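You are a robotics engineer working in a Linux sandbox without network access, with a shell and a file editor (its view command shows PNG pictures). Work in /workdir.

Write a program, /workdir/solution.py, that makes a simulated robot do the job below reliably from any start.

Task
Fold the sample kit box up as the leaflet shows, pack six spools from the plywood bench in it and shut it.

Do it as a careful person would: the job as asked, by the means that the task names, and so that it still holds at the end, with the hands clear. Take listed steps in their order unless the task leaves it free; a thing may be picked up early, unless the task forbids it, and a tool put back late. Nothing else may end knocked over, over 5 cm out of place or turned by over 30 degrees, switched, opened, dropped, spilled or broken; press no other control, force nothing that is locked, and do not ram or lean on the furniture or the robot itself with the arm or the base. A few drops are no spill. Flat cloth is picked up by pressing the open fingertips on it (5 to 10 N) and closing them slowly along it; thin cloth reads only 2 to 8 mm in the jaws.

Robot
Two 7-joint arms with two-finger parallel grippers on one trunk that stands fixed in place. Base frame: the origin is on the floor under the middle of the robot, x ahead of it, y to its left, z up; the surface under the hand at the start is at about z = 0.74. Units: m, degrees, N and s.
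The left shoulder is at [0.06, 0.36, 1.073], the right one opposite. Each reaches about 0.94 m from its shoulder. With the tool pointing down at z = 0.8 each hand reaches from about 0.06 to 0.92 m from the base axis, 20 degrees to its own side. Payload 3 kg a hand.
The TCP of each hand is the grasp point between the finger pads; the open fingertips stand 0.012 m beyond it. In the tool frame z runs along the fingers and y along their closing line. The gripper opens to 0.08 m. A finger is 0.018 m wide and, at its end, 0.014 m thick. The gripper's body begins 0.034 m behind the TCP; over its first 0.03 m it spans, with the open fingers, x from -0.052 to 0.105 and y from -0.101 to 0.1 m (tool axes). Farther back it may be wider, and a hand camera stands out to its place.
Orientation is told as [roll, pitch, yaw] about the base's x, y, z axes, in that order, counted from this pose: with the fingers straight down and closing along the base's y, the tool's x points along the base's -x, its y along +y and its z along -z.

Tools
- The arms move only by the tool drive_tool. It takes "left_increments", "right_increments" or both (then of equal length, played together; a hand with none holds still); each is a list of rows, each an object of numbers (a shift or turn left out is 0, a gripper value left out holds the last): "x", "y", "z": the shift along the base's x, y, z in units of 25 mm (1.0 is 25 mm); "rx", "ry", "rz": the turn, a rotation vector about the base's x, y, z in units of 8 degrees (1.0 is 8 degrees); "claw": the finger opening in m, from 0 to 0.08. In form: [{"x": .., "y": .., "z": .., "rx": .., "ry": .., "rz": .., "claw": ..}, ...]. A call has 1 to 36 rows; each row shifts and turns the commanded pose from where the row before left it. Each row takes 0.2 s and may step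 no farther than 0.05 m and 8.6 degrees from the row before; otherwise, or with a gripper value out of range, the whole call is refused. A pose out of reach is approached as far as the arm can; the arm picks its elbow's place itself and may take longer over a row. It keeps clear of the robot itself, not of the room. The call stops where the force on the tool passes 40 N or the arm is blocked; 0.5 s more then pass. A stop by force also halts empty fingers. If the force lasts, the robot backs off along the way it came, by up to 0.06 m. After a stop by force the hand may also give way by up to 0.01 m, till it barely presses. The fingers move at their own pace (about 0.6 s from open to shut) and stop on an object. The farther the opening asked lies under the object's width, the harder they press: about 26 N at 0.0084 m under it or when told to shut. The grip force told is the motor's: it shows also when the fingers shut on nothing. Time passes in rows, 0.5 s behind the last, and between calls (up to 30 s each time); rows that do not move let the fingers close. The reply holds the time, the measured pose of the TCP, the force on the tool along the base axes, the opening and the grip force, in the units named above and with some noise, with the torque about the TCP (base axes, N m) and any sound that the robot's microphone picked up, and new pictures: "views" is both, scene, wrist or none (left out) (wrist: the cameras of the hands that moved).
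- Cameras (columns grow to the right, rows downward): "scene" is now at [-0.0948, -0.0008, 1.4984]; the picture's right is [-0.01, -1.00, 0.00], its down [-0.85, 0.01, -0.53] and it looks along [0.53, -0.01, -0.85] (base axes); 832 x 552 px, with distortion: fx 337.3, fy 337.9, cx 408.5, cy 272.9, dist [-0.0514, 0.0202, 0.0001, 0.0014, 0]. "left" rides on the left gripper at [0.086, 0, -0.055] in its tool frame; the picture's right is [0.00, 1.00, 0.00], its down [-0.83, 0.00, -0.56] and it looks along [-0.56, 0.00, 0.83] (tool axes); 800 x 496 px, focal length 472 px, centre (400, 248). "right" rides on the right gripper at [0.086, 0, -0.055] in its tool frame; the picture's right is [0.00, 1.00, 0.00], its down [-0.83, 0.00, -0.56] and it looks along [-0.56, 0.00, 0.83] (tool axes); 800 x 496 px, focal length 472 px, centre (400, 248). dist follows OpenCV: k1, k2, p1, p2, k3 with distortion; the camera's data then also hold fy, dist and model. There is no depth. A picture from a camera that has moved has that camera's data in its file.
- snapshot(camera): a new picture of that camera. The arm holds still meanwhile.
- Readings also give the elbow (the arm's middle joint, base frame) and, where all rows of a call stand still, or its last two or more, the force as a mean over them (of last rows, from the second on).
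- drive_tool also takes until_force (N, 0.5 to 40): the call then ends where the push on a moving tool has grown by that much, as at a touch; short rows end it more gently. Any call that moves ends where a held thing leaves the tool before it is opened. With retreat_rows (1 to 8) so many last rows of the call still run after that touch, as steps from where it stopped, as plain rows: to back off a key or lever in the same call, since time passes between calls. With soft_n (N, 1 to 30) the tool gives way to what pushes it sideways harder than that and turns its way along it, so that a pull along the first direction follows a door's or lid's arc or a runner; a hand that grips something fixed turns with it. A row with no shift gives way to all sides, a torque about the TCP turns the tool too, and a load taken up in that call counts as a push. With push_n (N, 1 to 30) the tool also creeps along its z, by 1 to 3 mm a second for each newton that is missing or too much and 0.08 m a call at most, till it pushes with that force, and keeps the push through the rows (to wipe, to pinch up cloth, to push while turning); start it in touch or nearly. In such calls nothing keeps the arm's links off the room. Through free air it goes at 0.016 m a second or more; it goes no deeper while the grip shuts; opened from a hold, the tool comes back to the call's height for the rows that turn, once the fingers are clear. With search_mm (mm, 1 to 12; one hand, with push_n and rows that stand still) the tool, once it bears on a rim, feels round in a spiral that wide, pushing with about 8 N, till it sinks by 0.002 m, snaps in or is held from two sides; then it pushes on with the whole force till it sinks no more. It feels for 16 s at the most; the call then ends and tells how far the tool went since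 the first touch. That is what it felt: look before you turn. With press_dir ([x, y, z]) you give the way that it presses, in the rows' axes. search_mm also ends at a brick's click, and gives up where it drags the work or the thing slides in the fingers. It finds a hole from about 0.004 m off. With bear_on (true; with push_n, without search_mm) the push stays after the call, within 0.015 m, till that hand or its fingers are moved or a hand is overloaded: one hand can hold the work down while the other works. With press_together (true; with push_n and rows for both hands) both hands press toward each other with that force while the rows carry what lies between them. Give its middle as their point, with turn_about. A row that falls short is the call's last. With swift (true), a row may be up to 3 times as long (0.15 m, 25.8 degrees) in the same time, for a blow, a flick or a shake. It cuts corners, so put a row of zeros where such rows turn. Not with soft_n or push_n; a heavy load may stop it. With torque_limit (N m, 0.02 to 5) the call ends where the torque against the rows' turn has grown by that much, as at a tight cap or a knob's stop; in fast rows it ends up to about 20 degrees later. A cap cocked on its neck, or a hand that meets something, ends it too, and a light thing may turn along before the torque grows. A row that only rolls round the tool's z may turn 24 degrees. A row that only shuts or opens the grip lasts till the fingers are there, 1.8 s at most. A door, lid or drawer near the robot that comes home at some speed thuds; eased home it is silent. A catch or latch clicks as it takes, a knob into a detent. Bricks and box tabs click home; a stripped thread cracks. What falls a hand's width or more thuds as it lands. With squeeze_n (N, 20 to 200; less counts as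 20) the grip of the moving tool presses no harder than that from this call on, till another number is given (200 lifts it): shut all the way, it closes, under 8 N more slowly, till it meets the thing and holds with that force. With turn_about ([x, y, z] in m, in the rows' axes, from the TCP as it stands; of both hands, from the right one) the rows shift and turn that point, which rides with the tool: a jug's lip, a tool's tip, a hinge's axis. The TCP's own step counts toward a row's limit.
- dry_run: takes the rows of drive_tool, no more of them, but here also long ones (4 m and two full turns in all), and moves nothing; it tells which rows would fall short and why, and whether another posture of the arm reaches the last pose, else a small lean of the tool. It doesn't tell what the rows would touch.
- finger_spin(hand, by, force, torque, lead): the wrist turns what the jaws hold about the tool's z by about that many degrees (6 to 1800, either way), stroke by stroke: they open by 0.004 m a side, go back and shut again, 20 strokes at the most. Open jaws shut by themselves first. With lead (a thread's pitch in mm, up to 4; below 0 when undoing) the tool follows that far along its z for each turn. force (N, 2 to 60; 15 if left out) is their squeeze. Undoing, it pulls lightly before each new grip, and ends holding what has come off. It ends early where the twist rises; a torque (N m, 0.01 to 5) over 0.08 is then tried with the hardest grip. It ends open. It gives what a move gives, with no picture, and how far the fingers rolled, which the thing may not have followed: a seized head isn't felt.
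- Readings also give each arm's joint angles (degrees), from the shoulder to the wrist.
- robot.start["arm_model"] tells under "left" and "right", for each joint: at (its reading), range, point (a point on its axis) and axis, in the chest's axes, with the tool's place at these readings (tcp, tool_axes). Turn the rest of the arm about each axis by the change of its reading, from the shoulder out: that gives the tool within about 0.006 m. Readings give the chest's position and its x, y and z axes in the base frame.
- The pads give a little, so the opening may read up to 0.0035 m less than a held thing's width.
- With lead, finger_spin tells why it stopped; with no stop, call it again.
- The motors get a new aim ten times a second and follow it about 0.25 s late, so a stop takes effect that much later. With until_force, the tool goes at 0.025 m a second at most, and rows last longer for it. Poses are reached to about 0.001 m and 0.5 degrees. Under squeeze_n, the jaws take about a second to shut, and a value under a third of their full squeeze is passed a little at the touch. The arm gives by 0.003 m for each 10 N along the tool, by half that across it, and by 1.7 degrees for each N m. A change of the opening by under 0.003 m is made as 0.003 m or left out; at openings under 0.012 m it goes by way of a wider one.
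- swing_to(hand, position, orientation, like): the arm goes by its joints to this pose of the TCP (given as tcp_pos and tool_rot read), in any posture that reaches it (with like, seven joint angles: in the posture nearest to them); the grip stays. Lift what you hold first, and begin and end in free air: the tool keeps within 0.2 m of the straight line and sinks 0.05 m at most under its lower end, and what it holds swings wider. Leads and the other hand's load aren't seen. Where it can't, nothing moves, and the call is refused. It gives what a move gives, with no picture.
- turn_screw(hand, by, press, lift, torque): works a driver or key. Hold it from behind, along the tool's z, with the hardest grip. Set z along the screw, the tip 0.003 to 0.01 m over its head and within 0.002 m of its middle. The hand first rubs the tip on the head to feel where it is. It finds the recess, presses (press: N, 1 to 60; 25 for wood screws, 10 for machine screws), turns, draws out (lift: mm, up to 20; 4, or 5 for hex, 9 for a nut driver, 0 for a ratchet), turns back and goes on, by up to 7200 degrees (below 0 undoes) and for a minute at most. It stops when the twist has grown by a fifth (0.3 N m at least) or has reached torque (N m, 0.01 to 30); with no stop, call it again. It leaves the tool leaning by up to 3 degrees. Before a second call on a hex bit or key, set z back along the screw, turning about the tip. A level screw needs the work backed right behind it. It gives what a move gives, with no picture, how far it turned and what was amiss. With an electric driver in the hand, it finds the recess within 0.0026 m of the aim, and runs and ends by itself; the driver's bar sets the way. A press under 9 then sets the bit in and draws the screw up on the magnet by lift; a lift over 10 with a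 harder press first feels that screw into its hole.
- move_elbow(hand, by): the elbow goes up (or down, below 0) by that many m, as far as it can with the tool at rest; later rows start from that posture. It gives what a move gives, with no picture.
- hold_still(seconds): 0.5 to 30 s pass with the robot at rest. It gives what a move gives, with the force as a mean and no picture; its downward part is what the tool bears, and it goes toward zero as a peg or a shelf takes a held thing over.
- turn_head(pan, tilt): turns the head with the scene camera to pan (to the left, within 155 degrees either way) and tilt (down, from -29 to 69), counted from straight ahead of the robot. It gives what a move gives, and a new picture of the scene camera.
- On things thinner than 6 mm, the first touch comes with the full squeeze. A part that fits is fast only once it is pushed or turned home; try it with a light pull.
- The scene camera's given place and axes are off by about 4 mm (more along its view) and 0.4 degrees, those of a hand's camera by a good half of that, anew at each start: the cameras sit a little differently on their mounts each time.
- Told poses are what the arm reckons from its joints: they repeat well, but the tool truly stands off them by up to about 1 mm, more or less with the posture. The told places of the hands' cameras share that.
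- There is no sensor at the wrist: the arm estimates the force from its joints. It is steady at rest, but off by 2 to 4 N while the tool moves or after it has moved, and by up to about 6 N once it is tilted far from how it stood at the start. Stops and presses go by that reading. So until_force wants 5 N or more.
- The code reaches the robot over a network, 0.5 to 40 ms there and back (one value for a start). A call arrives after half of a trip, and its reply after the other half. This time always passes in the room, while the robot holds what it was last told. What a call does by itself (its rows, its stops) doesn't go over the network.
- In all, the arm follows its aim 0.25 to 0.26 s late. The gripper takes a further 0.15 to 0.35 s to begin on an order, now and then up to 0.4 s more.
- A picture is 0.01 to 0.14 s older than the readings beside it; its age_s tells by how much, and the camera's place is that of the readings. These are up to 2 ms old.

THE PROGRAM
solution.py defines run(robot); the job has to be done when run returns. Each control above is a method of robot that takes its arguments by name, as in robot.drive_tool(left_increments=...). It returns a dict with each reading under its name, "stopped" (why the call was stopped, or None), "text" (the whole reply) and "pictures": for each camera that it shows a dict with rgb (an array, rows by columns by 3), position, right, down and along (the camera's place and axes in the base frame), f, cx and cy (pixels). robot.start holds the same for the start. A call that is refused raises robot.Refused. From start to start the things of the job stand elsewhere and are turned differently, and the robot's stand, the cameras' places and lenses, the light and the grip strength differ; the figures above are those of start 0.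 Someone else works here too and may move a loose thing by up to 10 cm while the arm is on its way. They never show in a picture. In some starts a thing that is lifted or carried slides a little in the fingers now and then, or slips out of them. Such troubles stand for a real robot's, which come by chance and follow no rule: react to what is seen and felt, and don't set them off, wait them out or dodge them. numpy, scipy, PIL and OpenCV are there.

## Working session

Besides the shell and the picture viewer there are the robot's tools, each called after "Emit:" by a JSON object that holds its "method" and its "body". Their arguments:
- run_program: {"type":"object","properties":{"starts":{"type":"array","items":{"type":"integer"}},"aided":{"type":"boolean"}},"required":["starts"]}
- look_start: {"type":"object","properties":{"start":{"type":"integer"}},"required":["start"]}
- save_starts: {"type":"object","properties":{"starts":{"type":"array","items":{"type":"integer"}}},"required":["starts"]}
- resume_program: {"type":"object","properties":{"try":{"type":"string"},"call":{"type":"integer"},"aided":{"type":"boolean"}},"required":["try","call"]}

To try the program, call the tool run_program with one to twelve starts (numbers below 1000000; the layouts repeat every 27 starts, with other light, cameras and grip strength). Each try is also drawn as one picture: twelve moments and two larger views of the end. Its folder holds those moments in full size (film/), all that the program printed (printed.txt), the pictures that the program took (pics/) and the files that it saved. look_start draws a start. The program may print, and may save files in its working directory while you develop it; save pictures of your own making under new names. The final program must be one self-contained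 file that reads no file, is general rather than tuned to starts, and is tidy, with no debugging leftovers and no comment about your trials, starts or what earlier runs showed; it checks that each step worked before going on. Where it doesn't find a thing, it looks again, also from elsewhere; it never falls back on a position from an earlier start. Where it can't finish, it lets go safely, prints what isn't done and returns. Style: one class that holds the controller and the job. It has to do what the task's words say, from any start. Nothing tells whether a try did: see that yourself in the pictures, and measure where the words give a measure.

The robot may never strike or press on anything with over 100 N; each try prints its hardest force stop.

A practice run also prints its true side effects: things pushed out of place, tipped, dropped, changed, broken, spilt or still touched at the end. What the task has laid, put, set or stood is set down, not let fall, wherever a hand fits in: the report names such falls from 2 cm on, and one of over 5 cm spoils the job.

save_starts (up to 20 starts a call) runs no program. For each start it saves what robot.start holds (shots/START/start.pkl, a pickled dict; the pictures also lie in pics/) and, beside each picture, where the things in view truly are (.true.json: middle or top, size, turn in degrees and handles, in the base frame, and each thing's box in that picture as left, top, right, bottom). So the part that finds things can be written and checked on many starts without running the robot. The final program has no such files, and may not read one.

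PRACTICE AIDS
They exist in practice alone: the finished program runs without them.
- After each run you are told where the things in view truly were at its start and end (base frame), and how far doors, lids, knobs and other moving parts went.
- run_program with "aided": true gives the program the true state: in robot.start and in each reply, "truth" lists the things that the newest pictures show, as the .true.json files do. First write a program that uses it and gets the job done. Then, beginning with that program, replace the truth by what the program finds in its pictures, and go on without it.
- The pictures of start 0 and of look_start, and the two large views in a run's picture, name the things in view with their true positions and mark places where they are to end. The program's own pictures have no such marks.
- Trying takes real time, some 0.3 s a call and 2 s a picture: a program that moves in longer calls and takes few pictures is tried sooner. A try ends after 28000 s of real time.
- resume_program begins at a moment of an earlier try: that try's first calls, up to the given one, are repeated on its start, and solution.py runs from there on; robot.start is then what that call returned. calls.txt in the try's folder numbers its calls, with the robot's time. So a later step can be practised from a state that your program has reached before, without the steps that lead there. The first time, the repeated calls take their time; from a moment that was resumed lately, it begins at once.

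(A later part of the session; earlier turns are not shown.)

```bash
cd /workdir && cat src/6_end.py src/dev.py; cat lg.sh tt.py pv.py m2.py ed.py build.sh; ls runs | tail -30
```

```text
    def shut_lid(self, hand):
        """Pushes the lid over with one finger while the other bends the flap in behind the front."""
        s, holder = SIGN[hand], OTHER[hand]

        def at(rear, claw, pitch):
            u, z = rear - unit(pitch) * claw / 2
            return Pose((u, -s * 20, z), turn(Y, -pitch) @ across(hand, 0), claw)

        def pushing(slope):
            if slope <= 90:
                rear = lid_point(slope, 0, 133, -HALF) - (0, np.interp(slope, (50, 70), (7, 14)))
            else:
                rear = lid_point(90, slope - 90, np.interp(slope, (90, 150), (119, 115)), -HALF)
            return at(rear, 70, np.interp(slope, (120, 157), (0, 4)))

        def tucking(slope, flap, along, u=0, z=0):
            front = (lid_point(90, slope - 90, 133) + along * unit(slope + flap)
                     + HALF * unit(slope + flap - 90))
            below = (lid_point(90, slope - 90, 0, -HALF) - front) @ unit(slope - 90)
            pitch = np.degrees(np.arcsin(below / 48)) + slope - 180
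            return at(front + 48 * unit(pitch) + (u, z), 48, pitch)

        def on_lid(z, claw=80, pitch=0):
            return at(np.array([-17, z]), claw, pitch)

        def backing(u, out=66, z=37):
            return Pose((u, -s * out, z), fork(holder, 62, -12), 0)

        corner = Pose((-76, -s * 86, 52.5), fork(holder, 58), 0)
        slope = np.clip(self.angle("back wall") + self.angle("lid"), 25, 80)
        start = shifted(pushing(slope), u=25)
        self.go({hand: [Pose((130, s * 110, 265), start.axes, 70), shifted(start, z=90)],
                 holder: [shifted(corner, z=50)]}, step=45)
        self.look_before_touching()
        self.go({hand: [start], holder: [shifted(corner, z=6), shifted(corner, step=2),
                                         shifted(corner, z=-7, step=2)]})
        self.go({hand: [pushing(angle) for angle in (*np.linspace(slope, 90, 7), *range(97, 154, 7),
                                                     157)]}, step=12)
        self.go({holder: [shifted(corner, z=1, step=3), shifted(corner, v=-s * 54, z=21),
                          backing(0, 160, 70), backing(105, 140, 55), backing(105)]})
        self.look({"back wall": 90, "lid": 66})
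        self.require(self.angle("lid") > 45, "the lid slipped off the finger")
        self.go({holder: [backing(87)]}, step=4)
        self.go({hand: [tucking(157, 55, 27)] * 2 + [tucking(157, 65, 27), tucking(157, 75, 27, 1)]},
                step=3)
        self.go({hand: [tucking(157, 85, 26, 2), tucking(158, 95, 25, 3, -1),
                        tucking(159, 108, 24, 4, -2)],
                 holder: [backing(86), backing(85), backing(84)]}, step=3)
        tucked = tucking(168, 105, 19, 4, -2)
        self.go({hand: [tucking(162, 108, 23, 4, -2), tucking(165, 107, 21, 4, -2), tucked]}, step=3)
        self.go({hand: [shifted(tucked, u=-8)], holder: [backing(87)]}, step=3)
        self.go({hand: [on_lid(59, 56, 9), on_lid(56, 64, 6), on_lid(53, 72, 3), on_lid(51)]}, step=5)
        self.go({hand: [on_lid(42)]}, step=3)
        self.wait(8)
        self.go({holder: [backing(102), backing(105, 150, 70)]})
        self.go({hand: [on_lid(60)._replace(step=5), on_lid(110)]})

    # ------------------------------------------------------------ the spools

    def obstacles(self, without):
        """Points on the box and on the spools but one, in the box frame."""
        rim = SPOOL_RADIUS * np.c_[unit(np.arange(0, 360, 12)).T, np.zeros(30)]
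        points = [edge_points(self.box, shrink) for shrink in (1, 0.8, 0.6, 0.4, 0.2)]
        points += [top + rim for top in self.spools if top is not without]
        return self.in_box(np.concatenate(points))

    def ways_to_move(self, top, goal):
        """Hands, and how to hold them to take a spool and to set it down, that leave them room."""
        points, start = self.obstacles(top), self.in_box(top)

        def roomy(spool, headings, lean, claw, enough, least):
            rooms = {heading: hand_room(Pose(spool - GRIP_DEPTH * Z, pitched(heading, lean), claw),
                                        points) for heading in headings}
            wanted = np.clip(max(rooms.values()) - 1, least, enough)
            return [heading for heading in rooms if rooms[heading] >= wanted]

        ways = []
        for hand, lean in product(sorted(HANDS, key=lambda h: -SIGN[h] * start[1]), (0, 14, -14)):
            easy = -45 * SIGN[hand]
            takes = roomy(start, range(-180, 180, 15), lean, 58, 4, 1)
            puts = roomy(goal, (-135, -45, 45, 135), lean, 49, 0.5, -2) if takes else []
            for put in sorted(puts, key=lambda heading: abs(heading - easy))[:3]:
                take = min(takes, key=lambda heading: abs(heading - put) + 0.5 * abs(heading - easy))
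                ways.append((hand, top, goal, take, put, lean))
        return ways

    def out_of_the_way(self, hand):
        s = SIGN[hand]
        return Pose(self.in_box(self.parks[hand] + 70 * s * Y - TIP * Z), upright(-45 * s))

    def move_spool(self, hand, top, goal, take, put, lean):
        """Takes a spool by its upper flange and sets it down with its top at goal (box frame)."""
        grip = Pose(self.in_box(top) - GRIP_DEPTH * Z, pitched(take, lean), 58)
        place = Pose(goal - GRIP_DEPTH * Z, pitched(put, lean))
        aside = self.out_of_the_way(OTHER[hand])
        under_lid = [Pose((-23, goal[1], 125), place.axes)] if abs(goal[1]) < 94 else []
        if self.is_packed(top):
            self.go({hand: under_lid, OTHER[hand]: [aside]}, step=45)
        self.go({hand: [shifted(grip, z=90)], OTHER[hand]: [aside]}, step=45)
        offset = self.spool_offset(hand, top)
        self.require(norm(offset) < 10, "the spool is not where it was")
        grip = shifted(grip, *offset)
        self.go({hand: [shifted(grip, z=27)]})
        self.go({hand: [grip]}, step=5, until_force=8)
        self.require(self.here(hand).tip[2] < grip.tip[2] + 3, "a finger met something")
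        self.go({hand: [grip._replace(claw=0)]})
        self.require(38 < self.opening(hand) < 47, "the spool is not in the grip")
        self.carrying = True
        landed = self.carry(hand, grip._replace(claw=None), place)
        self.carrying = False
        rest = self.here(hand)._replace(claw=49)
        self.go({hand: [shifted(rest, z=0.5)] * 3 + [shifted(rest, z=30, step=10), shifted(rest, z=95)]
                 + (under_lid if landed else [])})
        self.require(landed, "the spool could not be brought to its place")

    def spool_offset(self, hand, top):
        """How far from top the hand's camera sees a spool, in the box frame; 15 mm if it doesn't."""
        if self.script is not None:
            return np.zeros(3)
        seen = spools_in(self.photograph([hand])[0], top, (60, 60), 1, self.carrying)
        return min([place - top for _, place in seen] + [15 * X], key=norm) @ turn(Z, self.box[3])

    def carry(self, hand, grip, place):
        """Brings the held spool to its place, round the lid, or else back; tells which it did."""
        height = CARRY_HEIGHT + SPOOL_HEIGHT - GRIP_DEPTH
        u, v, _ = grip.tip
        way = [Pose((u, v, height), grip.axes)]
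        over = [Pose((*place.tip[:2], height), place.axes)]
        if abs(place.tip[1]) < 94 < abs(v):
            side = np.sign(v)
            if u > 40:
                way += [Pose((u, side * max(abs(v), 205), height), grip.axes),
                        Pose((40, side * 205, height), grip.axes)]
            way.append(Pose((-23, side * 135, height), place.axes))
            over.insert(0, Pose((-23, place.tip[1], height), place.axes))
        try:
            self.go({hand: way}, step=25)
            tcp, axes = self.measured(hand)
            slid = norm(self.spool_offset(hand, tcp + TIP * axes[:, 2] + GRIP_DEPTH * Z))
            over = [shifted(pose, z=max(slid - 2, 0)) for pose in way[-1:] + over]
            self.go({hand: over}, step=25)
            if self.lower_spool(hand, place):
                return True
            self.go({hand: over[::-1]}, step=25)
        except Stopped as trouble:
            print(f"While carrying a spool: {trouble}")
        self.require(self.opening(hand) > 38, "the spool has slipped out of the grip")
        gone = norm(self.here(hand).tip[:2] - (u, v)) + 3
        self.go({hand: [pose for pose in way[::-1] if norm(np.subtract(pose.tip[:2], (u, v))) < gone]},
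                step=25)
        self.lower_spool(hand, grip)
        return False

    def lower_spool(self, hand, place):
        """Lowers the spool until it bears on something; tells whether that is as low as meant."""
        self.require(self.opening(hand) > 38, "the spool has slipped out of the grip")
        self.go({hand: [shifted(place, z=-2)]}, step=5, until_force=6)
        return self.here(hand).tip[2] < place.tip[2] + 17

    def free_edge(self, hand):
        """The u at which the fingers have most room beside this side, and the spools in their way."""
        def in_way(u):
            return [top for top in self.spools
                    if norm(np.maximum(abs(self.in_box(top)[:2] - (u, 158 * SIGN[hand]))
                                       - (11, 21), 0)) < SPOOL_RADIUS + 4]

        return min(((u, in_way(u)) for u in (0, 12, -12, 24, -24, 36, -36)), key=lambda x: len(x[1]))

    def move_aside(self, top):
        """Stands a spool on a free spot of the bench a little farther from the box."""
        u, v, z = self.in_box(top)
        others = [self.in_box(other) for other in self.spools if other is not top]
        spots = [np.array([u + ahead, np.sign(v) * out, z])
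                 for out in range(220, 301, 20) for ahead in range(-80, 81, 20)
                 if -60 < (turn(Z, self.box[3]) @ (u + ahead, np.sign(v) * out, 0))[0] < 180]
        self.require(spots, "there is no free spot for a spool")
        goal = max(spots, key=lambda spot: min([75] + [norm(spot - other) for other in others])
                   - 0.1 * norm(spot - (u, v, z)))
        self.perform(self.move_spool, self.ways_to_move(top, goal))

    def is_settled(self, top):
        return norm(np.subtract(PLACES, self.in_box(top)[:2])).min() < 6

    def pack_one(self, attempt):
        """Brings the spool that is nearest to a free place there; a stray one in the box first."""
        def is_free(place, top):
            return all(norm(self.in_box(other)[:2] - place) > 43
                       for other in self.spools if other is not top)

        loose = [top for top in self.spools if not self.is_settled(top)]
        pairs = sorted(((top, np.array([*place, SPOOL_HEIGHT + 2 * HALF]))
                        for top, place in product(loose, PLACES) if is_free(place, top)),
                       key=lambda pair: (not self.is_packed(pair[0]),
                                         norm(self.in_box(pair[0]) - pair[1]) - abs(pair[1][1])))
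        choices = list(islice(filter(None, (self.ways_to_move(*pair) for pair in pairs)), 1 + attempt))
        if choices:
            self.fetched = choices[-1][0][1]
            self.perform(self.move_spool, choices[-1])
            return
        self.require(attempt, "no spool was seen that a hand has room to take")
        _, v, _ = self.in_box(loose[0] if loose else self.fetched)
        by = -np.sign(v) * (np.clip(170 - abs(v), 20, 110) if loose else 70)
        self.perform(self.shift_box, [(hand, by) for hand in HANDS])

    def shift_box(self, hand, by):
        """Slides the box sideways by its front wall, to uncover a spool that is under the lid."""
        wall = Pose((-68.3, 0, 32), across(hand, 10), 24)
        self.go({hand: [shifted(wall, z=60)], OTHER[hand]: [self.out_of_the_way(OTHER[hand])]}, step=45)
        self.look_before_touching()
        self.go({hand: [shifted(wall, z=20)]})
        self.go({hand: [wall]}, step=5, until_force=8)
        self.go({hand: [wall._replace(claw=0)]})
        self.require(6 < self.opening(hand) < 13, "the front wall is not in the grip")
        moved = shifted(wall, v=by)
        self.go({hand: [moved._replace(claw=0, step=5)] + [moved] * 4 + [shifted(moved, z=60)]})
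        if self.script is None:
            self.box[:3] += turn(Z, self.box[3]) @ (0, by, 0)

    # ------------------------------------------------------------ the order of the job

    def see_to(self, name, done, work, hoped, tries=4):
        """Works at a step until the pictures show it done. hoped guesses the angles it leaves."""
        self.shunned = {hand: [] for hand in HANDS}
        for attempt in range(tries):
            if done():
                return
            try:
                work(attempt)
            except (Stopped, self.robot.Refused) as trouble:
                print(f"{name}: {trouble}")
                self.back_off()
            self.look_around(hoped)
        if not done():
            raise Failed(name)

    def face_box(self, outward, hoped):
        """Turns both hands' cameras toward the box from the parks, or from beside them."""
        self.go({hand: [Pose(self.in_box(self.parks[hand] + outward * SIGN[hand] * Y - TIP * Z),
                             across(hand, 8), 80)] for hand in HANDS}, step=45)
        self.look(hoped)

    def look_around(self, hoped):
        """Looks at the box and the spools, from other places too if they are not all seen."""
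        for outward in (0, 70, -50):
            try:
                self.perform(self.face_box, [(outward, hoped)])
                self.find_spools()
                if len(self.spools) >= 6 or self.angle("lid") > 30:
                    break
            except (Stopped, self.robot.Refused) as trouble:
                print(f"While looking: {trouble}")
        self.set_parks()

    def work_at_side(self, hand, attempt):
        u, in_way = self.free_edge(hand)
        if in_way:
            self.move_aside(in_way[0])
        else:
            self.perform(self.fold_side, [(hand, u, attempt)])

    def steps(self):
        """The job in the leaflet's order: name, test of the result, work, angles hoped for."""
        def past(angle, *creases):
            return lambda: all(self.angle(crease) >= angle for crease in creases)

        def hands_by_heading():
            return sorted(HANDS, key=lambda hand: SIGN[hand] * self.box[3])

        for hand in HANDS:
            side, ears = f"{hand} side", [f"{hand} back ear", f"{hand} front ear"]
            yield (f"clearing the {side}", lambda: not self.free_edge(hand)[1],
                   lambda n: self.move_aside(self.free_edge(hand)[1][0]), {})
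            yield (f"folding the {side}", past(82, side), lambda n: self.work_at_side(hand, n),
                   {side: 87, **dict.fromkeys(ears, -13)})
        for hand in HANDS:
            ears = [f"{hand} back ear", f"{hand} front ear"]
            yield (f"folding the {hand} ears", past(78, *ears),
                   lambda n: self.perform(self.fold_ears, [
                       (hand, [ear.split()[1] for ear in ears if self.angle(ear) < 78], place, lean, n)
                       for place in ("lid", "front") for lean in (0, 10, 15)]), dict.fromkeys(ears, 86))
        yield ("rolling the front in", lambda: self.clicks >= 2 and self.angle("front wall") > 80,
               lambda n: self.perform(self.roll_front, [(hand, n) for hand in hands_by_heading()]),
               dict.fromkeys(FRONT, 90))
        lid = {"back wall": 44, "lid": 5}
        first, second = hands_by_heading()
        raised = past(32, "back wall")

        def raise_back(_):
            self.perform(self.raise_back, [(second,), (first,)])

        def wing_step(hand):
            return (f"folding the lid's {hand} wing", past(80, f"{hand} wing"),
                    lambda n: self.perform(self.fold_wing, [(hand, slant, n) for slant in (40, 30, 20)])
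                    if raised() else raise_back(n), {**lid, f"{hand} wing": 88})

        yield "raising the back wall", raised, raise_back, lid
        yield wing_step(first)
        yield ("folding the flap", past(48, "flap"),
               lambda n: self.perform(self.fold_flap, [(first, second)])
               if raised() else raise_back(n), {**lid, "flap": 60})
        yield wing_step(second)
        for count in range(1, 7):
            yield (f"packing spool {count}", lambda: sum(map(self.is_settled, self.spools)) >= count,
                   self.pack_one, lid, 8)
        yield ("shutting the lid",
               lambda: self.angle("back wall") + self.angle("lid") > 174 and self.angle("flap") > 70,
               lambda n: self.perform(self.shut_lid, [(hand,) for hand in hands_by_heading()]),
               {"back wall": 88, "lid": 94, "flap": 85})

    def run(self):
        try:
            self.find_blank()
            self.find_spools()
            for step in self.steps():
                self.see_to(*step)
            print("The box is folded, packed and shut.")
        except (Failed, Stopped, self.robot.Refused) as trouble:
            self.back_off()
            print(f"Not done: {trouble}, and all that follows it.")


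def run(robot):
    BoxPacker(robot).run()


# ================================================================ DEV ONLY
import pickle as _pk, os as _os, time as _time
np.set_printoptions(suppress=True, linewidth=220, precision=1)
cv2.setNumThreads(1)
import builtins as _b
_F=None
def print(*a):
    global _F
    if _F is None: _F=open('log.txt','w')
    _b.print(*a,file=_F,flush=True); t=' '.join(map(str,a))
    if not t.startswith((' ','==')) and not t[0].isdigit(): _b.print(t.split('(the readings')[0][:150])
def _ab(n): return {'lid':'LID','flap':'FLAP','wall top':'TOP','inner wall':'IN','front wall':'FW','back wall':'BW','floor':'hd'}.get(n,''.join(w[0] for w in n.split()))
class _Log:
    def __init__(s, r, n0=0):
        s._r=r; s.start=dict(r.start); s.Refused=r.Refused; s.n=n0; s.job=None; s.truth={}; s.spools=[]; s.t=r.start.get('t',0); s.L=[]
    def __getattr__(s, name):
        def f(**k):
            s.n+=1
            try: d=getattr(s._r,name)(**k)
            except s.Refused as e:
                print('   REFUSED',name,str(e)[:200]); raise
            s.t=d.get('t',s.t); j=s.job
            s.L.append((s.n,name,k,{a:b for a,b in d.items() if a!='pictures'}))
            if name=='snapshot':
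                T=d.get('truth') or []
                if isinstance(T,dict): T=T.get('things',[])
                if k['camera']=='scene': s.truth={}; s.spools=[x for x in T if x['name']=='spool']
                s.truth.update({x['name']:x for x in T})
                return d
            out='%3d t%.0f %s'%(s.n,s.t,{'drive_tool':'','hold_still':'wait'}.get(name,name)); old=j.reading; j.reading=d
            for h in HANDS:
                F=j.force(h)
                if h+'_increments' in k or k.get('hand')==h:
                    p,R=j.measured(h); out+=' %s%s F%s o%.1f'%(h[0].upper(),j.in_box(p+TIP*R[:,2]),np.round(F).astype(int),j.opening(h))
                elif norm(F)>7: out+=' (%s F%s)'%(h[0],np.round(F).astype(int))
            if name=='swing_to': out+=' miss%.0f'%abs(j.joints(k['hand'])-k['like']).max()
            extra=[l for l in d['text'].split('\n') if l and not l.startswith(('t:','left_','right_','chest','head','left joints','right joints','stops so far','stopped in'))]
            j.reading=old
            if name=='swing_to' and not d['stopped'] and abs(np.array(d[k['hand']+'_joint angles'])-k['like']).max()<6 and not extra: return d
            print(out,*extra,'STOP '+str(d['stopped']) if d['stopped'] else '')
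            return d
        return f
class Dev(BoxPacker):
    KEEP=('aims','mounts','box','spools','parks','leaflet','clicks','rack','fetched')
    until=None
    def __init__(s, robot, run=None, call=0, hoped=None):
        r=_Log(robot,call); r.job=s
        if run:
            k=max(k for k in [int(f[6:-4]) for f in _os.listdir('/workdir/runs/'+run) if f.startswith('state_')] if k<=call)
            st=_pk.load(open('/workdir/runs/%s/state_%d.pkl'%(run,k),'rb')); r.start={**st['start'],**r.start}
        BoxPacker.__init__(s,r); s.resumed=bool(run)
        if run: s.__dict__.update({a:v for a,v in st.items() if a!='start' and (a!='aims' or k==call)})
        s.hoped=hoped
    def save(s):
        _pk.dump({**{k:getattr(s,k) for k in s.KEEP},'start':{k:v for k,v in s.robot.start.items() if k!='pictures'}},open('state_%d.pkl'%s.robot.n,'wb'))
        _pk.dump(s.robot.L,open('log.pkl','wb'))
    def find_blank(s):
        if not s.resumed: BoxPacker.find_blank(s)
        elif s.hoped: s.look_around(s.hoped)
        else: s.views=s.photograph()
    def see_to(s,name,done,*a,**k):
        if not done():
            if s.until and s.until in name: s.save(); raise Failed('dev stop before '+name)
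            print('== %s (call %d, t%.0f)'%(name,s.robot.n,s.robot.t)); s.save()
        BoxPacker.see_to(s,name,done,*a,**k)
    def plan(s,paths):
        m,p=BoxPacker.plan(s,paths); s.merits.append(int(m)); return m,p
    def perform(s,step,variants):
        s.merits=[]; real=step
        def logged(*a):
            if s.script is None and (real.__name__!='face_box' or s.merits[0]<12): print('  %s%s merits%s'%(real.__name__,[x if not isinstance(x,np.ndarray) else x.round().tolist() for x in a],s.merits))
            return real(*a)
        BoxPacker.perform(s,logged,variants)
    def fit_box(s,views,guesses,creases=(),calibrate=False):
        global refine
        keep=refine; got=[]
        def spy(*a): got.append(keep(*a)); return got[-1]
        refine=spy
        try: ok=BoxPacker.fit_box(s,views,guesses,creases,calibrate)
        finally: refine=keep
        n_=len(got); got=[max(got,key=lambda f:(2*f[3]-f[2]).sum())]
        T=s.robot.truth; b=T.get('sample kit box'); e,m=got[0][2:]
        out='  fit@%d %s %d/%d %s'%(s.robot.n,('ok' if ok else 'BAD')+'*'*(n_-1),m.sum(),e.sum(),got[0][0][:4])
        if b: out+=' err%s t%s'%(got[0][0][[0,1,3]]-(b['centre'][0]*1000,b['centre'][1]*1000,b['yaw']+90),b['tilt'])
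        for i,n in enumerate(NAMES[1:],1):
            x=T.get('sample kit box '+n.replace('wing','lid wing').replace('flap','lid flap')); v=got[0][0][3+i] if n in creases else s.box[3+i]
            if n in creases or (x and abs(x['now']-v)>4): out+=' %s%s=%.0f(%s)'%('' if n in creases else '!',_ab(n),v,'%.0f'%x['now'] if x else '?')+('[%d/%d]'%(m[i],e[i]) if n in creases else '')
        print(out); return ok
    def find_spools(s):
        BoxPacker.find_spools(s); T=s.robot.spools
        if T:
            P=np.array([x['centre'][:2] for x in T])*1000; err=[norm(P-x[:2]).min() for x in s.spools]
            if len(s.spools)!=6 or max(err)>3 or any(x['tilt']>3 for x in T): print('  spools %d err%s true %d tilts %s'%(len(s.spools),np.array(err),len(T),[x['tilt'] for x in T]))
        elif len(s.spools)!=6: print('  spools %d'%len(s.spools))
    def run(s):
        try: BoxPacker.run(s)
        finally: s.save(); print('end call %d t%.0f cpu%.0f'%(s.robot.n,s.robot.t,_time.process_time()))
# sh lg.sh RUN from-pattern lines
f=runs/$1/log.txt; [ -f $f ] || f=runs/$1/printed.txt
sed -e 's/(the readings.*//; s/stopped in //; s/the force on the tool passed its limit//; s/\[ */[/g; s/  */ /g' $f | awk -v p="$2" -v n="${3:-40}" 'index($0,p)&&!on{on=1} on&&n-->0' | cut -c1-${4:-190}
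import pickle,sys
# python3 tt.py RUN call0 call1 : true crease angles per call (changes only)
run,a,b=sys.argv[1],int(sys.argv[2]),int(sys.argv[3])
L=pickle.load(open('/workdir/runs/%s/log.pkl'%run,'rb'))
ab=lambda n:{'lid':'LID','lid flap':'FLAP','wall top':'TOP','inner wall':'IN','front wall':'FW','back wall':'BW'}.get(n,''.join(w[0] for w in n.replace('lid ','').split()))
last={}
for n,name,k,d in L:
    if not a<=n<=b: continue
    T=d.get('truth') or []
    if isinstance(T,dict): T=T.get('things',[])
    D={ab(x['name'][15:]):x['now'] for x in T if x['name'].startswith('sample kit box ') and x.get('now') is not None}
    for x in T:
        if x['name']=='sample kit box': D.update(x=x['centre'][0]*1000,y=x['centre'][1]*1000,yaw=x['yaw']+90,tilt=x['tilt'])
    ch={k:v for k,v in D.items() if k not in last or abs(v-last[k])>=(1 if k in('x','y','yaw') else 1.5)}
    last.update(ch)
    if ch: print(n,' '.join('%s=%.0f'%kv for kv in ch.items()))
"pictures of a run by call number"
import os,pickle,json,cv2,numpy as np
def pics(run):
    L=pickle.load(open('runs/%s/log.pkl'%run,'rb')); F=sorted((f for f in os.listdir('runs/%s/pics'%run) if f.endswith('.png') and not f.startswith('000')),key=lambda f:int(f.split('_')[0]))
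    S=[(n,k['camera'],d) for n,name,k,d in L if name=='snapshot']
    return {n:('runs/%s/pics/%s'%(run,f),c,d) for (n,c,d),f in zip(S,F)},len(S),len(F)
def picture(f):
    j=json.load(open(f[:-4]+'.json')); return j,cv2.imread(f)[...,::-1]
import sys,cv2,numpy as np
# m2.py cols width file[:x0,y0,x1,y1] ...   (files relative to runs/)
n,W=int(sys.argv[1]),int(sys.argv[2]); I=[]
for a in sys.argv[3:]:
    f,*c=a.split(':'); im=cv2.imread('runs/'+f)
    if c: x0,y0,x1,y1=map(int,c[0].split(',')); im=im[y0:y1,x0:x1]
    im=cv2.resize(im,(W,W*im.shape[0]//im.shape[1]),interpolation=cv2.INTER_AREA if W<im.shape[1] else cv2.INTER_CUBIC); cv2.putText(im,f.replace('/pics','')[:-4],(3,14),0,0.45,(0,255,255)); I.append(im)
H=max(i.shape[0] for i in I); I=[np.pad(i,((0,H-i.shape[0]),(0,0),(0,0))) for i in I]
I+=[I[0]*0]*(-len(I)%n)
cv2.imwrite('tmp/a.png',np.vstack([np.hstack(I[i:i+n]) for i in range(0,len(I),n)]))
def sub(f,a,b):
    f='src/'+[x for x in __import__('os').listdir('src') if x.startswith(f)][0]
    s=open(f).read(); assert s.count(a)==1,(f,a,s.count(a)); open(f,'w').write(s.replace(a,b))
def between(f,a,b,new):
    "replace from the start of a up to (not including) b"
    f='src/'+[x for x in __import__('os').listdir('src') if x.startswith(f)][0]
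    s=open(f).read(); assert s.count(a)==1,(f,a,s.count(a)); i=s.index(a); k=s.index(b,i+1) if b else len(s); open(f,'w').write(s[:i]+new+s[k:])
# sh build.sh            -> final solution.py
# sh build.sh dev        -> with the logging wrapper and e.py
cat src/1_geo.py src/2_see.py src/3_arm.py src/4_ctl.py src/5_job.py src/6_end.py > job.py
if [ "$1" = dev ]; then cat job.py src/dev.py e.py > solution.py; else cp job.py solution.py; fi
053_start4
053_start5
053_start6
053_start7
053_start8
053_start9
054_start27
054_start29
054_start30
054_start31
054_start32
054_start33
054_start34
054_start35
054_start36
054_start37
054_start39
054_start40
058_start33
058_start54
058_start56
058_start57
058_start58
058_start59
058_start61
058_start63
058_start64
058_start65
058_start66
058_start82
```

```bash
cd /workdir && for s in 64 66 65 54; do echo "#### $s"; sh lg.sh 058_start$s "== shutting" 42 230; done
```

```text
#### 64
== shutting the lid (call 392, t704)
394 t712 swing_to R[55.7 -239.1 243.5] F[1 1 0] o80.0 miss6 
 shut_lid['left'] merits[13]
395 t714 L[185. -19.6 209.9] F[1 2 1] o69.9 R[-76.5 -86. 102.8] F[0 0 0] o0.0 
 fit@398 ok 564/630 [418.2 -58.4 740.3 -1. ] err[0.2 -0.4 -0. ] t0
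399 t717 L[185. -19.6 119.8] F[0 3 0] o69.9 R[-75.7 -87. 51.1] F[0 -3 27] o0.0 
400 t724 L[-68.9 -19.1 87.9] F[1 2 1] o69.9 (r F[-1 -3 28]) 
401 t728 R[104.8 -65.4 36.7] F[2 0 1] o0.0 
 fit@404 BAD*** 51/99 [418.4 -57.8 740.3 -1. ] err[0.4 -0.8 -0. ] t0 BW=91(91)[11/47] LID=68(66)[7/11]
shutting the lid: the pictures do not show the box as it should be
405 t732 L[-71.3 -18.4 139.7] F[1 1 0] o79.8 
406 t736 R[113.4 -109. 62.7] F[0 1 1] o9.9 
407 t738 L[47.8 251.6 237.6] F[0 -1 -1] o79.8 R[53.6 -239.2 244.4] F[1 0 0] o9.9 
411 t744 L[47.7 250.4 238.5] F[1 -1 -1] o79.8 R[56.5 -249. 238.3] F[0 0 0] o80.0 
 fit@414 ok*** 817/1158 [420.2 -53.5 740.3 -1.9] err[0.2 -0.5 0.1] t0 BW=48(?)[33/61] LID=35(35)[114/148] FLAP=56(56)[83/106]
 shut_lid['left'] merits[13]
420 t757 L[93.7 -19.9 250.5] F[1 1 0] o69.9 R[-76.5 -85.2 102.7] F[0 1 0] o0.0 
 fit@423 ok 451/640 [420.1 -53.2 740.3 -1.7] err[0.1 -0.2 0.3] t0
424 t760 L[93.7 -19.5 160.8] F[0 1 0] o69.9 R[-75.2 -87. 51.1] F[-1 -3 22] o0.0 
425 t766 L[-67.9 -18.9 88.7] F[2 2 1] o69.9 (r F[-1 -2 22]) 
426 t771 R[104.6 -66.8 36.7] F[1 1 1] o0.0 
 fit@429 BAD*** 55/102 [420.5 -47. 740.3 -1.7] err[0.5 5. 0.3] t0 BW=91(91)[20/48] LID=64(66)[4/7]
shutting the lid: the pictures do not show the box as it should be
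430 t775 L[-71.4 -18.6 139.9] F[1 3 -1] o80.0 
431 t779 R[113.3 -110.4 62.6] F[2 2 0] o9.9 
432 t781 L[43.2 251.8 238.2] F[1 -1 0] o80.0 R[54.5 -238.9 244.6] F[1 1 0] o9.9 
435 t787 L[42.6 251.1 238.2] F[1 1 0] o80.0 R[57.2 -249.4 238.1] F[-1 0 -1] o80.0 
 fit@438 ok*** 753/1115 [421.3 -51. 740.3 -2.3] err[0.3 -1. -0.3] t0 BW=48(?)[28/55] LID=37(36)[80/128] FLAP=56(56)[79/96]
442 t795 swing_to R[54.4 -240.3 242.5] F[1 0 0] o80.0 miss7 
443 t796 swing_to R[58.5 -238.4 243.2] F[0 2 0] o80.0 miss7 
 shut_lid['left'] merits[13]
444 t798 L[93.2 -19.7 250. ] F[-1 2 0] o69.9 R[-76.1 -86.5 102.4] F[0 0 -1] o0.0 
 fit@447 ok 470/638 [421.1 -50.6 740.3 -2.2] err[0.1 -0.6 -0.2] t0
448 t802 L[93.4 -20. 160.8] F[2 1 -2] o69.9 R[-75.8 -87.3 51.1] F[0 -2 28] o0.0 
449 t808 L[-68.1 -19.8 88.5] F[0 1 1] o70.2 (r F[0 -2 28]) 
450 t811 R[105.1 -66.5 36.6] F[2 -1 0] o0.0 
 fit@453 BAD*** 50/105 [421.6 -46. 740.3 -2.2] err[0.6 4. -0.2] t0 BW=91(91)[15/48] LID=64(66)[6/12]
shutting the lid: the pictures do not show the box as it should be
454 t816 L[-71. -19.9 139.7] F[0 2 -1] o80.0 
455 t820 R[113.9 -108.9 62.3] F[0 1 0] o9.9 
456 t822 L[40.8 251.2 237.7] F[-2 1 -1] o80.0 R[56. -236.9 244.1] F[0 1 -1] o9.9 
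460 t828 L[39.9 251.2 237.4] F[0 2 0] o80.0 R[58.2 -248.1 238. ] F[0 -1 -1] o80.0 
#### 66
== shutting the lid (call 402, t746)
 shut_lid['left'] merits[13]
405 t755 L[180. -19.1 214.4] F[-1 1 2] o69.8 R[-76.3 -86.2 102.8] F[2 -2 0] o0.0 
 fit@408 ok 501/613 [415.4 -57.6 741.3 -12.2] err[-0.6 -1.6 -0.2] t0
409 t759 L[180.3 -20.5 124.4] F[-1 2 2] o69.8 R[-76.5 -86.2 49.6] F[-1 -4 22] o0.0 
410 t766 L[-68.8 -19.4 88.5] F[1 2 3] o69.8 (r F[0 -1 21]) 
411 t770 R[105.4 -65.8 36.9] F[2 -2 1] o0.0 
 fit@414 BAD*** 41/98 [416.5 -56.2 741.3 -12.2] err[-0.5 -0.2 -0.2] t0 BW=92(91)[4/47] LID=62(66)[9/10]
shutting the lid: the pictures do not show the box as it should be
415 t774 L[-71.9 -18.8 140.1] F[0 2 0] o80.0 
416 t778 R[114.1 -109. 62.3] F[2 0 1] o9.9 
417 t780 L[1.1 257.9 237.4] F[-1 0 2] o79.7 R[103.5 -221.5 244.2] F[4 1 0] o9.9 
419 t783 swing_to R[100.4 -223.6 243.2] F[3 -1 2] o9.9 miss7 
423 t788 L[0. 257.5 238.1] F[-2 0 1] o79.7 R[105.7 -231.4 238.1] F[1 -1 2] o80.0 
 fit@426 ok*** 773/1056 [417. -55.4 741.3 -12.4] err[-0. -0.4 -0.4] t0 BW=48(?)[38/52] LID=35(35)[74/91] FLAP=54(54)[80/131]
 shut_lid['left'] merits[13]
429 t798 L[93.8 -19.9 249.9] F[0 1 1] o69.8 R[-76.3 -86.3 102.4] F[1 0 0] o0.0 
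 fit@432 ok 491/697 [416.8 -56.5 741.3 -12.5] err[-0.2 -1.5 -0.5] t0
433 t802 L[93.3 -20. 160.3] F[0 0 1] o69.8 R[-77. -86.7 49.7] F[2 -1 21] o0.0 
434 t808 L[-68.6 -19.9 88.4] F[2 1 3] o69.8 (r F[2 0 21]) 
435 t811 R[104.5 -66.7 36.8] F[1 -2 0] o0.0 
 fit@438 BAD*** 37/92 [417.3 -57.7 741.3 -12.4] err[-0.7 -2.7 -0.4] t0 BW=92(91)[6/46] LID=60(66)[5/10]
shutting the lid: the pictures do not show the box as it should be
439 t816 L[-72.4 -19.4 140.4] F[1 1 1] o80.0 
440 t820 R[113.4 -110.1 63. ] F[2 -1 1] o9.9 
441 t822 L[-0.8 256.7 237.7] F[1 0 0] o80.0 R[102.8 -221.7 243.9] F[0 -1 1] o9.9 
445 t828 L[-2.6 256.5 237.9] F[0 1 2] o80.0 R[105.6 -231.3 238.2] F[1 -1 1] o80.0 
 fit@448 ok*** 722/965 [418.2 -54.6 741.3 -12.5] err[0.2 -0.6 0.5] t0 BW=49(?)[35/49] LID=36(36)[64/91] FLAP=55(54)[34/50]
 shut_lid['left'] merits[13]
451 t838 L[93.4 -20.8 250.4] F[1 2 2] o69.8 R[-76.3 -86. 102.5] F[2 0 2] o0.0 
 fit@454 ok 472/692 [418.1 -55.4 741.3 -12.6] err[0.1 -1.4 0.4] t0
455 t842 L[93.2 -19.9 160.9] F[0 1 0] o69.8 R[-76.5 -87. 49.8] F[1 -4 20] o0.0 
456 t848 L[-68.7 -19.7 88.9] F[2 1 2] o70.1 (r F[1 -3 21]) 
457 t851 R[104.8 -65.6 36.8] F[3 -2 1] o0.0 
 fit@460 BAD*** 47/98 [419.3 -53.2 741.3 -12.7] err[0.3 0.8 0.3] t0 BW=92(91)[13/47] LID=60(66)[7/10]
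shutting the lid: the pictures do not show the box as it should be
461 t856 L[-72.5 -19.9 140.5] F[-1 3 1] o80.0 
462 t860 R[112.8 -108.6 62.6] F[2 -1 1] o9.9 
463 t862 L[-3.3 256.3 237.8] F[0 1 1] o80.0 R[102.5 -221.6 243.7] F[2 -1 2] o9.9 
469 t870 L[-4.3 256. 237.7] F[0 1 1] o80.0 R[104.7 -231.8 237.9] F[1 0 0] o80.0 
 fit@472 ok*** 724/991 [419.3 -53.4 741.3 -12.8] err[-0.7 -0.4 0.2] t0 BW=49(?)[29/50] LID=36(36)[67/89] FLAP=55(54)[30/46]
 shut_lid['left'] merits[13]
#### 65
== shutting the lid (call 439, t827)
 shut_lid['right'] merits[13]
442 t838 L[-76.7 86.3 101.9] F[-1 4 -5] o0.0 R[184.8 20.2 210.1] F[0 0 -3] o70.0 
 fit@445 ok 521/645 [384.5 -87.8 740.5 8.1] err[0.5 1.2 0.1] t0
446 t841 L[-75.1 86.9 50.9] F[-1 7 19] o0.0 R[184.8 20. 120.8] F[2 2 -2] o70.0 
447 t848 (l F[-1 6 20]) R[-68.9 19.8 88.7] F[3 1 0] o70.0 
448 t852 L[105. 66. 36.1] F[-2 4 -5] o0.0 
 fit@451 BAD*** 78/162 [384.5 -89.4 740.5 7.7] err[0.5 -0.4 -0.3] t0 BW=92(91)[10/51] LID=68(66)[8/11]
shutting the lid: the pictures do not show the box as it should be
452 t856 (l F[-1 4 -6]) R[-72.1 20.2 141.1] F[2 2 -4] o79.9 
453 t860 L[114.1 108.9 62. ] F[-2 4 -5] o9.9 
454 t862 L[117.2 225.2 243.5] F[-2 4 -5] o9.9 R[49.9 -259.7 237.9] F[3 2 -4] o79.9 
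457 t866 swing_to L[115.4 233.2 239.5] F[-2 3 -2] o9.9 miss6 
460 t870 L[119.8 235.3 238.1] F[0 1 -1] o79.9 R[49.4 -259.3 238.1] F[2 1 -4] o79.9 
 fit@463 ok*** 623/922 [388.8 -97.4 740.5 9.1] err[-0.2 0.6 0.1] t0 BW=49(?)[32/51] LID=35(35)[65/101] FLAP=57(57)[57/66]
 shut_lid['right'] merits[13]
469 t883 L[-76.3 85.8 101.7] F[-1 3 -6] o0.0 R[93.2 20.3 250.7] F[1 1 -3] o70.0 
 fit@472 ok 344/570 [389.7 -97.9 740.5 9.3] err[0.7 0.1 0.3] t0
473 t886 L[-75.6 87.2 51.1] F[-2 7 18] o0.0 R[92.7 19.5 160.9] F[1 0 -2] o70.0 
474 t893 (l F[-1 7 17]) R[-69.4 19.5 88.8] F[2 3 0] o70.0 
475 t896 L[105.1 66.2 36.3] F[-1 4 -5] o0.0 
 fit@478 ok*** 96/159 [389.5 -99.5 740.5 9. ] err[0.5 -0.5 -0. ] t0 BW=92(91)[19/54] LID=67(66)[12/16]
479 t899 L[87.1 65.5 36.6] F[0 5 -5] o0.0 
480 t901 R[-45.1 19.8 80.9] F[2 2 -1] o48.3 
481 t903 L[85.7 66.1 36.8] F[4 6 -5] o0.0 R[-29.4 19.8 70.4] F[-2 0 1] o49.0 
482 t905 (l F[4 6 -6]) R[-32.1 20. 57.9] F[0 -1 2] o49.0 
483 t906 L[87.2 64.9 36.7] F[-1 4 -5] o0.0 R[-39.2 20.2 57.1] F[5 0 0] o49.3 
484 t908 R[-57.8 20. 50.8] F[2 1 -1] o79.9 
485 t909 R[-57.6 20.1 42.4] F[0 1 1] o79.6 
486 t917 wait 
487 t919 L[104.8 149.8 69.4] F[-1 4 -5] o0.0 
488 t920 R[-57.1 20.1 109.7] F[1 -1 -3] o79.9 
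489 t923 L[115.9 225.7 243.6] F[-2 3 -5] o0.0 R[40.6 -258.1 238.1] F[1 1 -4] o79.9 
495 t930 L[118.6 236. 237.8] F[1 0 -1] o79.9 R[41.1 -257.4 238.1] F[2 2 -3] o79.9 
 fit@498 ok*** 648/789 [387.9 -97.5 740.5 9.7] err[-0.1 1.5 -0.3] t0 BW=87(87)[145/182] LID=93(95)[60/76] FLAP=55(84)[1/4]
 spools 0
 shut_lid['right'] merits[13]
504 t943 L[-75.9 86.2 102.7] F[0 4 -4] o0.0 R[92.9 20.4 250.4] F[2 -1 -2] o70.0 
 fit@507 ok 357/530 [388.8 -98.2 740.5 10.1] err[0.8 0.8 0.1] t0 !FLAP=55(84)
508 t946 L[-74.8 85.2 51.4] F[-2 4 18] o0.0 R[93.5 19.9 161.1] F[1 1 -2] o70.0 
509 t952 (l F[-2 3 18]) R[-69.1 19.7 89.1] F[2 1 -2] o70.0 
510 t956 L[106.1 66.2 36.2] F[-1 4 -5] o0.0 
#### 54
== shutting the lid (call 431, t776)
432 t783 swing_to L[108.7 230.4 243.8] F[-1 0 -2] o79.7 miss6 
 shut_lid['right'] merits[13]
434 t787 L[-76.3 85.9 102.3] F[-1 1 -1] o0.0 R[185.1 20.9 208.3] F[0 -3 -1] o69.9 
 fit@437 ok 519/617 [385.5 -17.9 740.6 5.7] err[0.5 0.1 -0.3] t0
438 t790 L[-76.4 87.6 50. ] F[1 4 25] o0.0 R[184.5 20.1 120. ] F[0 -1 0] o69.9 
439 t797 (l F[1 3 23]) R[-69.6 19.2 88.7] F[2 -1 1] o70.0 
440 t801 L[104.8 66.2 36.4] F[1 1 -1] o0.0 
 fit@443 ok*** 108/152 [385.8 -19.7 740.6 5.8] err[-0.2 -0.7 -0.2] t0 BW=90(91)[40/55] LID=67(66)[6/15]
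444 t803 L[86.7 66.1 36.6] F[2 1 -1] o0.0 
445 t806 R[-44.4 20.4 81.4] F[-1 0 1] o47.9 
446 t808 L[85.8 66.8 36.5] F[5 2 -1] o0.0 R[-29.2 19.9 70.3] F[-6 -1 1] o48.5 
447 t810 R[-32.5 19.8 57.6] F[-3 -1 4] o48.6 
448 t811 L[86.7 66.5 36.6] F[0 3 -1] o0.0 R[-39.8 19.5 56.9] F[2 -1 1] o47.9 
449 t812 R[-57.8 19.7 51.4] F[0 0 0] o80.1 
450 t814 R[-58. 19.7 42.1] F[-1 -1 3] o79.7 
451 t822 wait 
452 t824 L[103.9 150.8 69.7] F[-1 0 -1] o0.0 
453 t825 R[-57.8 20.2 109.3] F[-1 -1 -2] o80.1 
454 t828 L[105.8 232.1 243.5] F[-1 -1 0] o0.0 R[58.9 -255.2 237.3] F[-1 -1 0] o80.1 
458 t835 L[109.2 241.8 238.2] F[0 1 -2] o79.6 R[58.8 -255.6 237.5] F[-1 1 0] o80.1 
 fit@461 ok*** 796/899 [385.6 -19.1 740.6 6.8] err[0.6 -0.1 -0.2] t0 BW=88(87)[151/179] LID=95(95)[57/59] FLAP=62(84)[36/36]
 spools 0
 shut_lid['right'] merits[13]
464 t845 L[-77. 85.6 102.2] F[1 2 0] o0.0 R[93.2 20.1 250.6] F[1 -1 0] o70.0 
 fit@467 ok 428/491 [385.4 -19.6 740.6 6.6] err[0.4 -0.6 -0.4] t0 !FLAP=62(84)
468 t848 L[-75.3 85.1 51.3] F[0 1 23] o0.0 R[93.1 20.2 160.2] F[1 0 1] o70.0 
469 t854 (l F[0 1 23]) R[-69.9 20.6 88.7] F[2 -1 -1] o70.0 
470 t858 L[105.1 65.8 36.8] F[-1 2 -1] o0.0 
 fit@473 ok*** 241/302 [384.7 -20.6 740.6 6.7] err[-0.3 -1.6 -0.3] t0 BW=86(87)[37/64] LID=99(95)[1/9] !FLAP=62(84)
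474 t860 L[87.2 66. 36.7] F[1 1 -1] o0.0 
475 t863 R[-44.4 20.2 81. ] F[0 -1 0] o47.9 
476 t865 L[84.5 65.7 37. ] F[1 1 0] o0.0 R[-28. 20.6 70.3] F[0 -1 0] o47.9 
477 t867 R[-31.7 20.4 55.9] F[1 -2 0] o47.9 
478 t868 L[87.4 65.5 36.8] F[0 0 0] o0.0 R[-39.7 20.6 55.8] F[2 0 -2] o47.9 
479 t869 R[-56.8 20.5 50.7] F[1 -1 0] o80.1 
480 t870 R[-57.1 20.2 41.9] F[-1 -1 2] o79.7 
481 t879 wait 
482 t880 L[105. 149.7 69.3] F[0 1 -1] o0.0 
483 t882 R[-57.3 20.4 109.5] F[1 -2 -2] o80.1 
484 t884 L[112. 229.1 243.6] F[0 0 -2] o0.0 R[55.7 -256. 237.4] F[0 -1 0] o80.1 
487 t890 L[113.7 240.1 238. ] F[2 -1 -2] o79.7 R[55.7 -256.2 238. ] F[0 -1 -1] o80.1 
```

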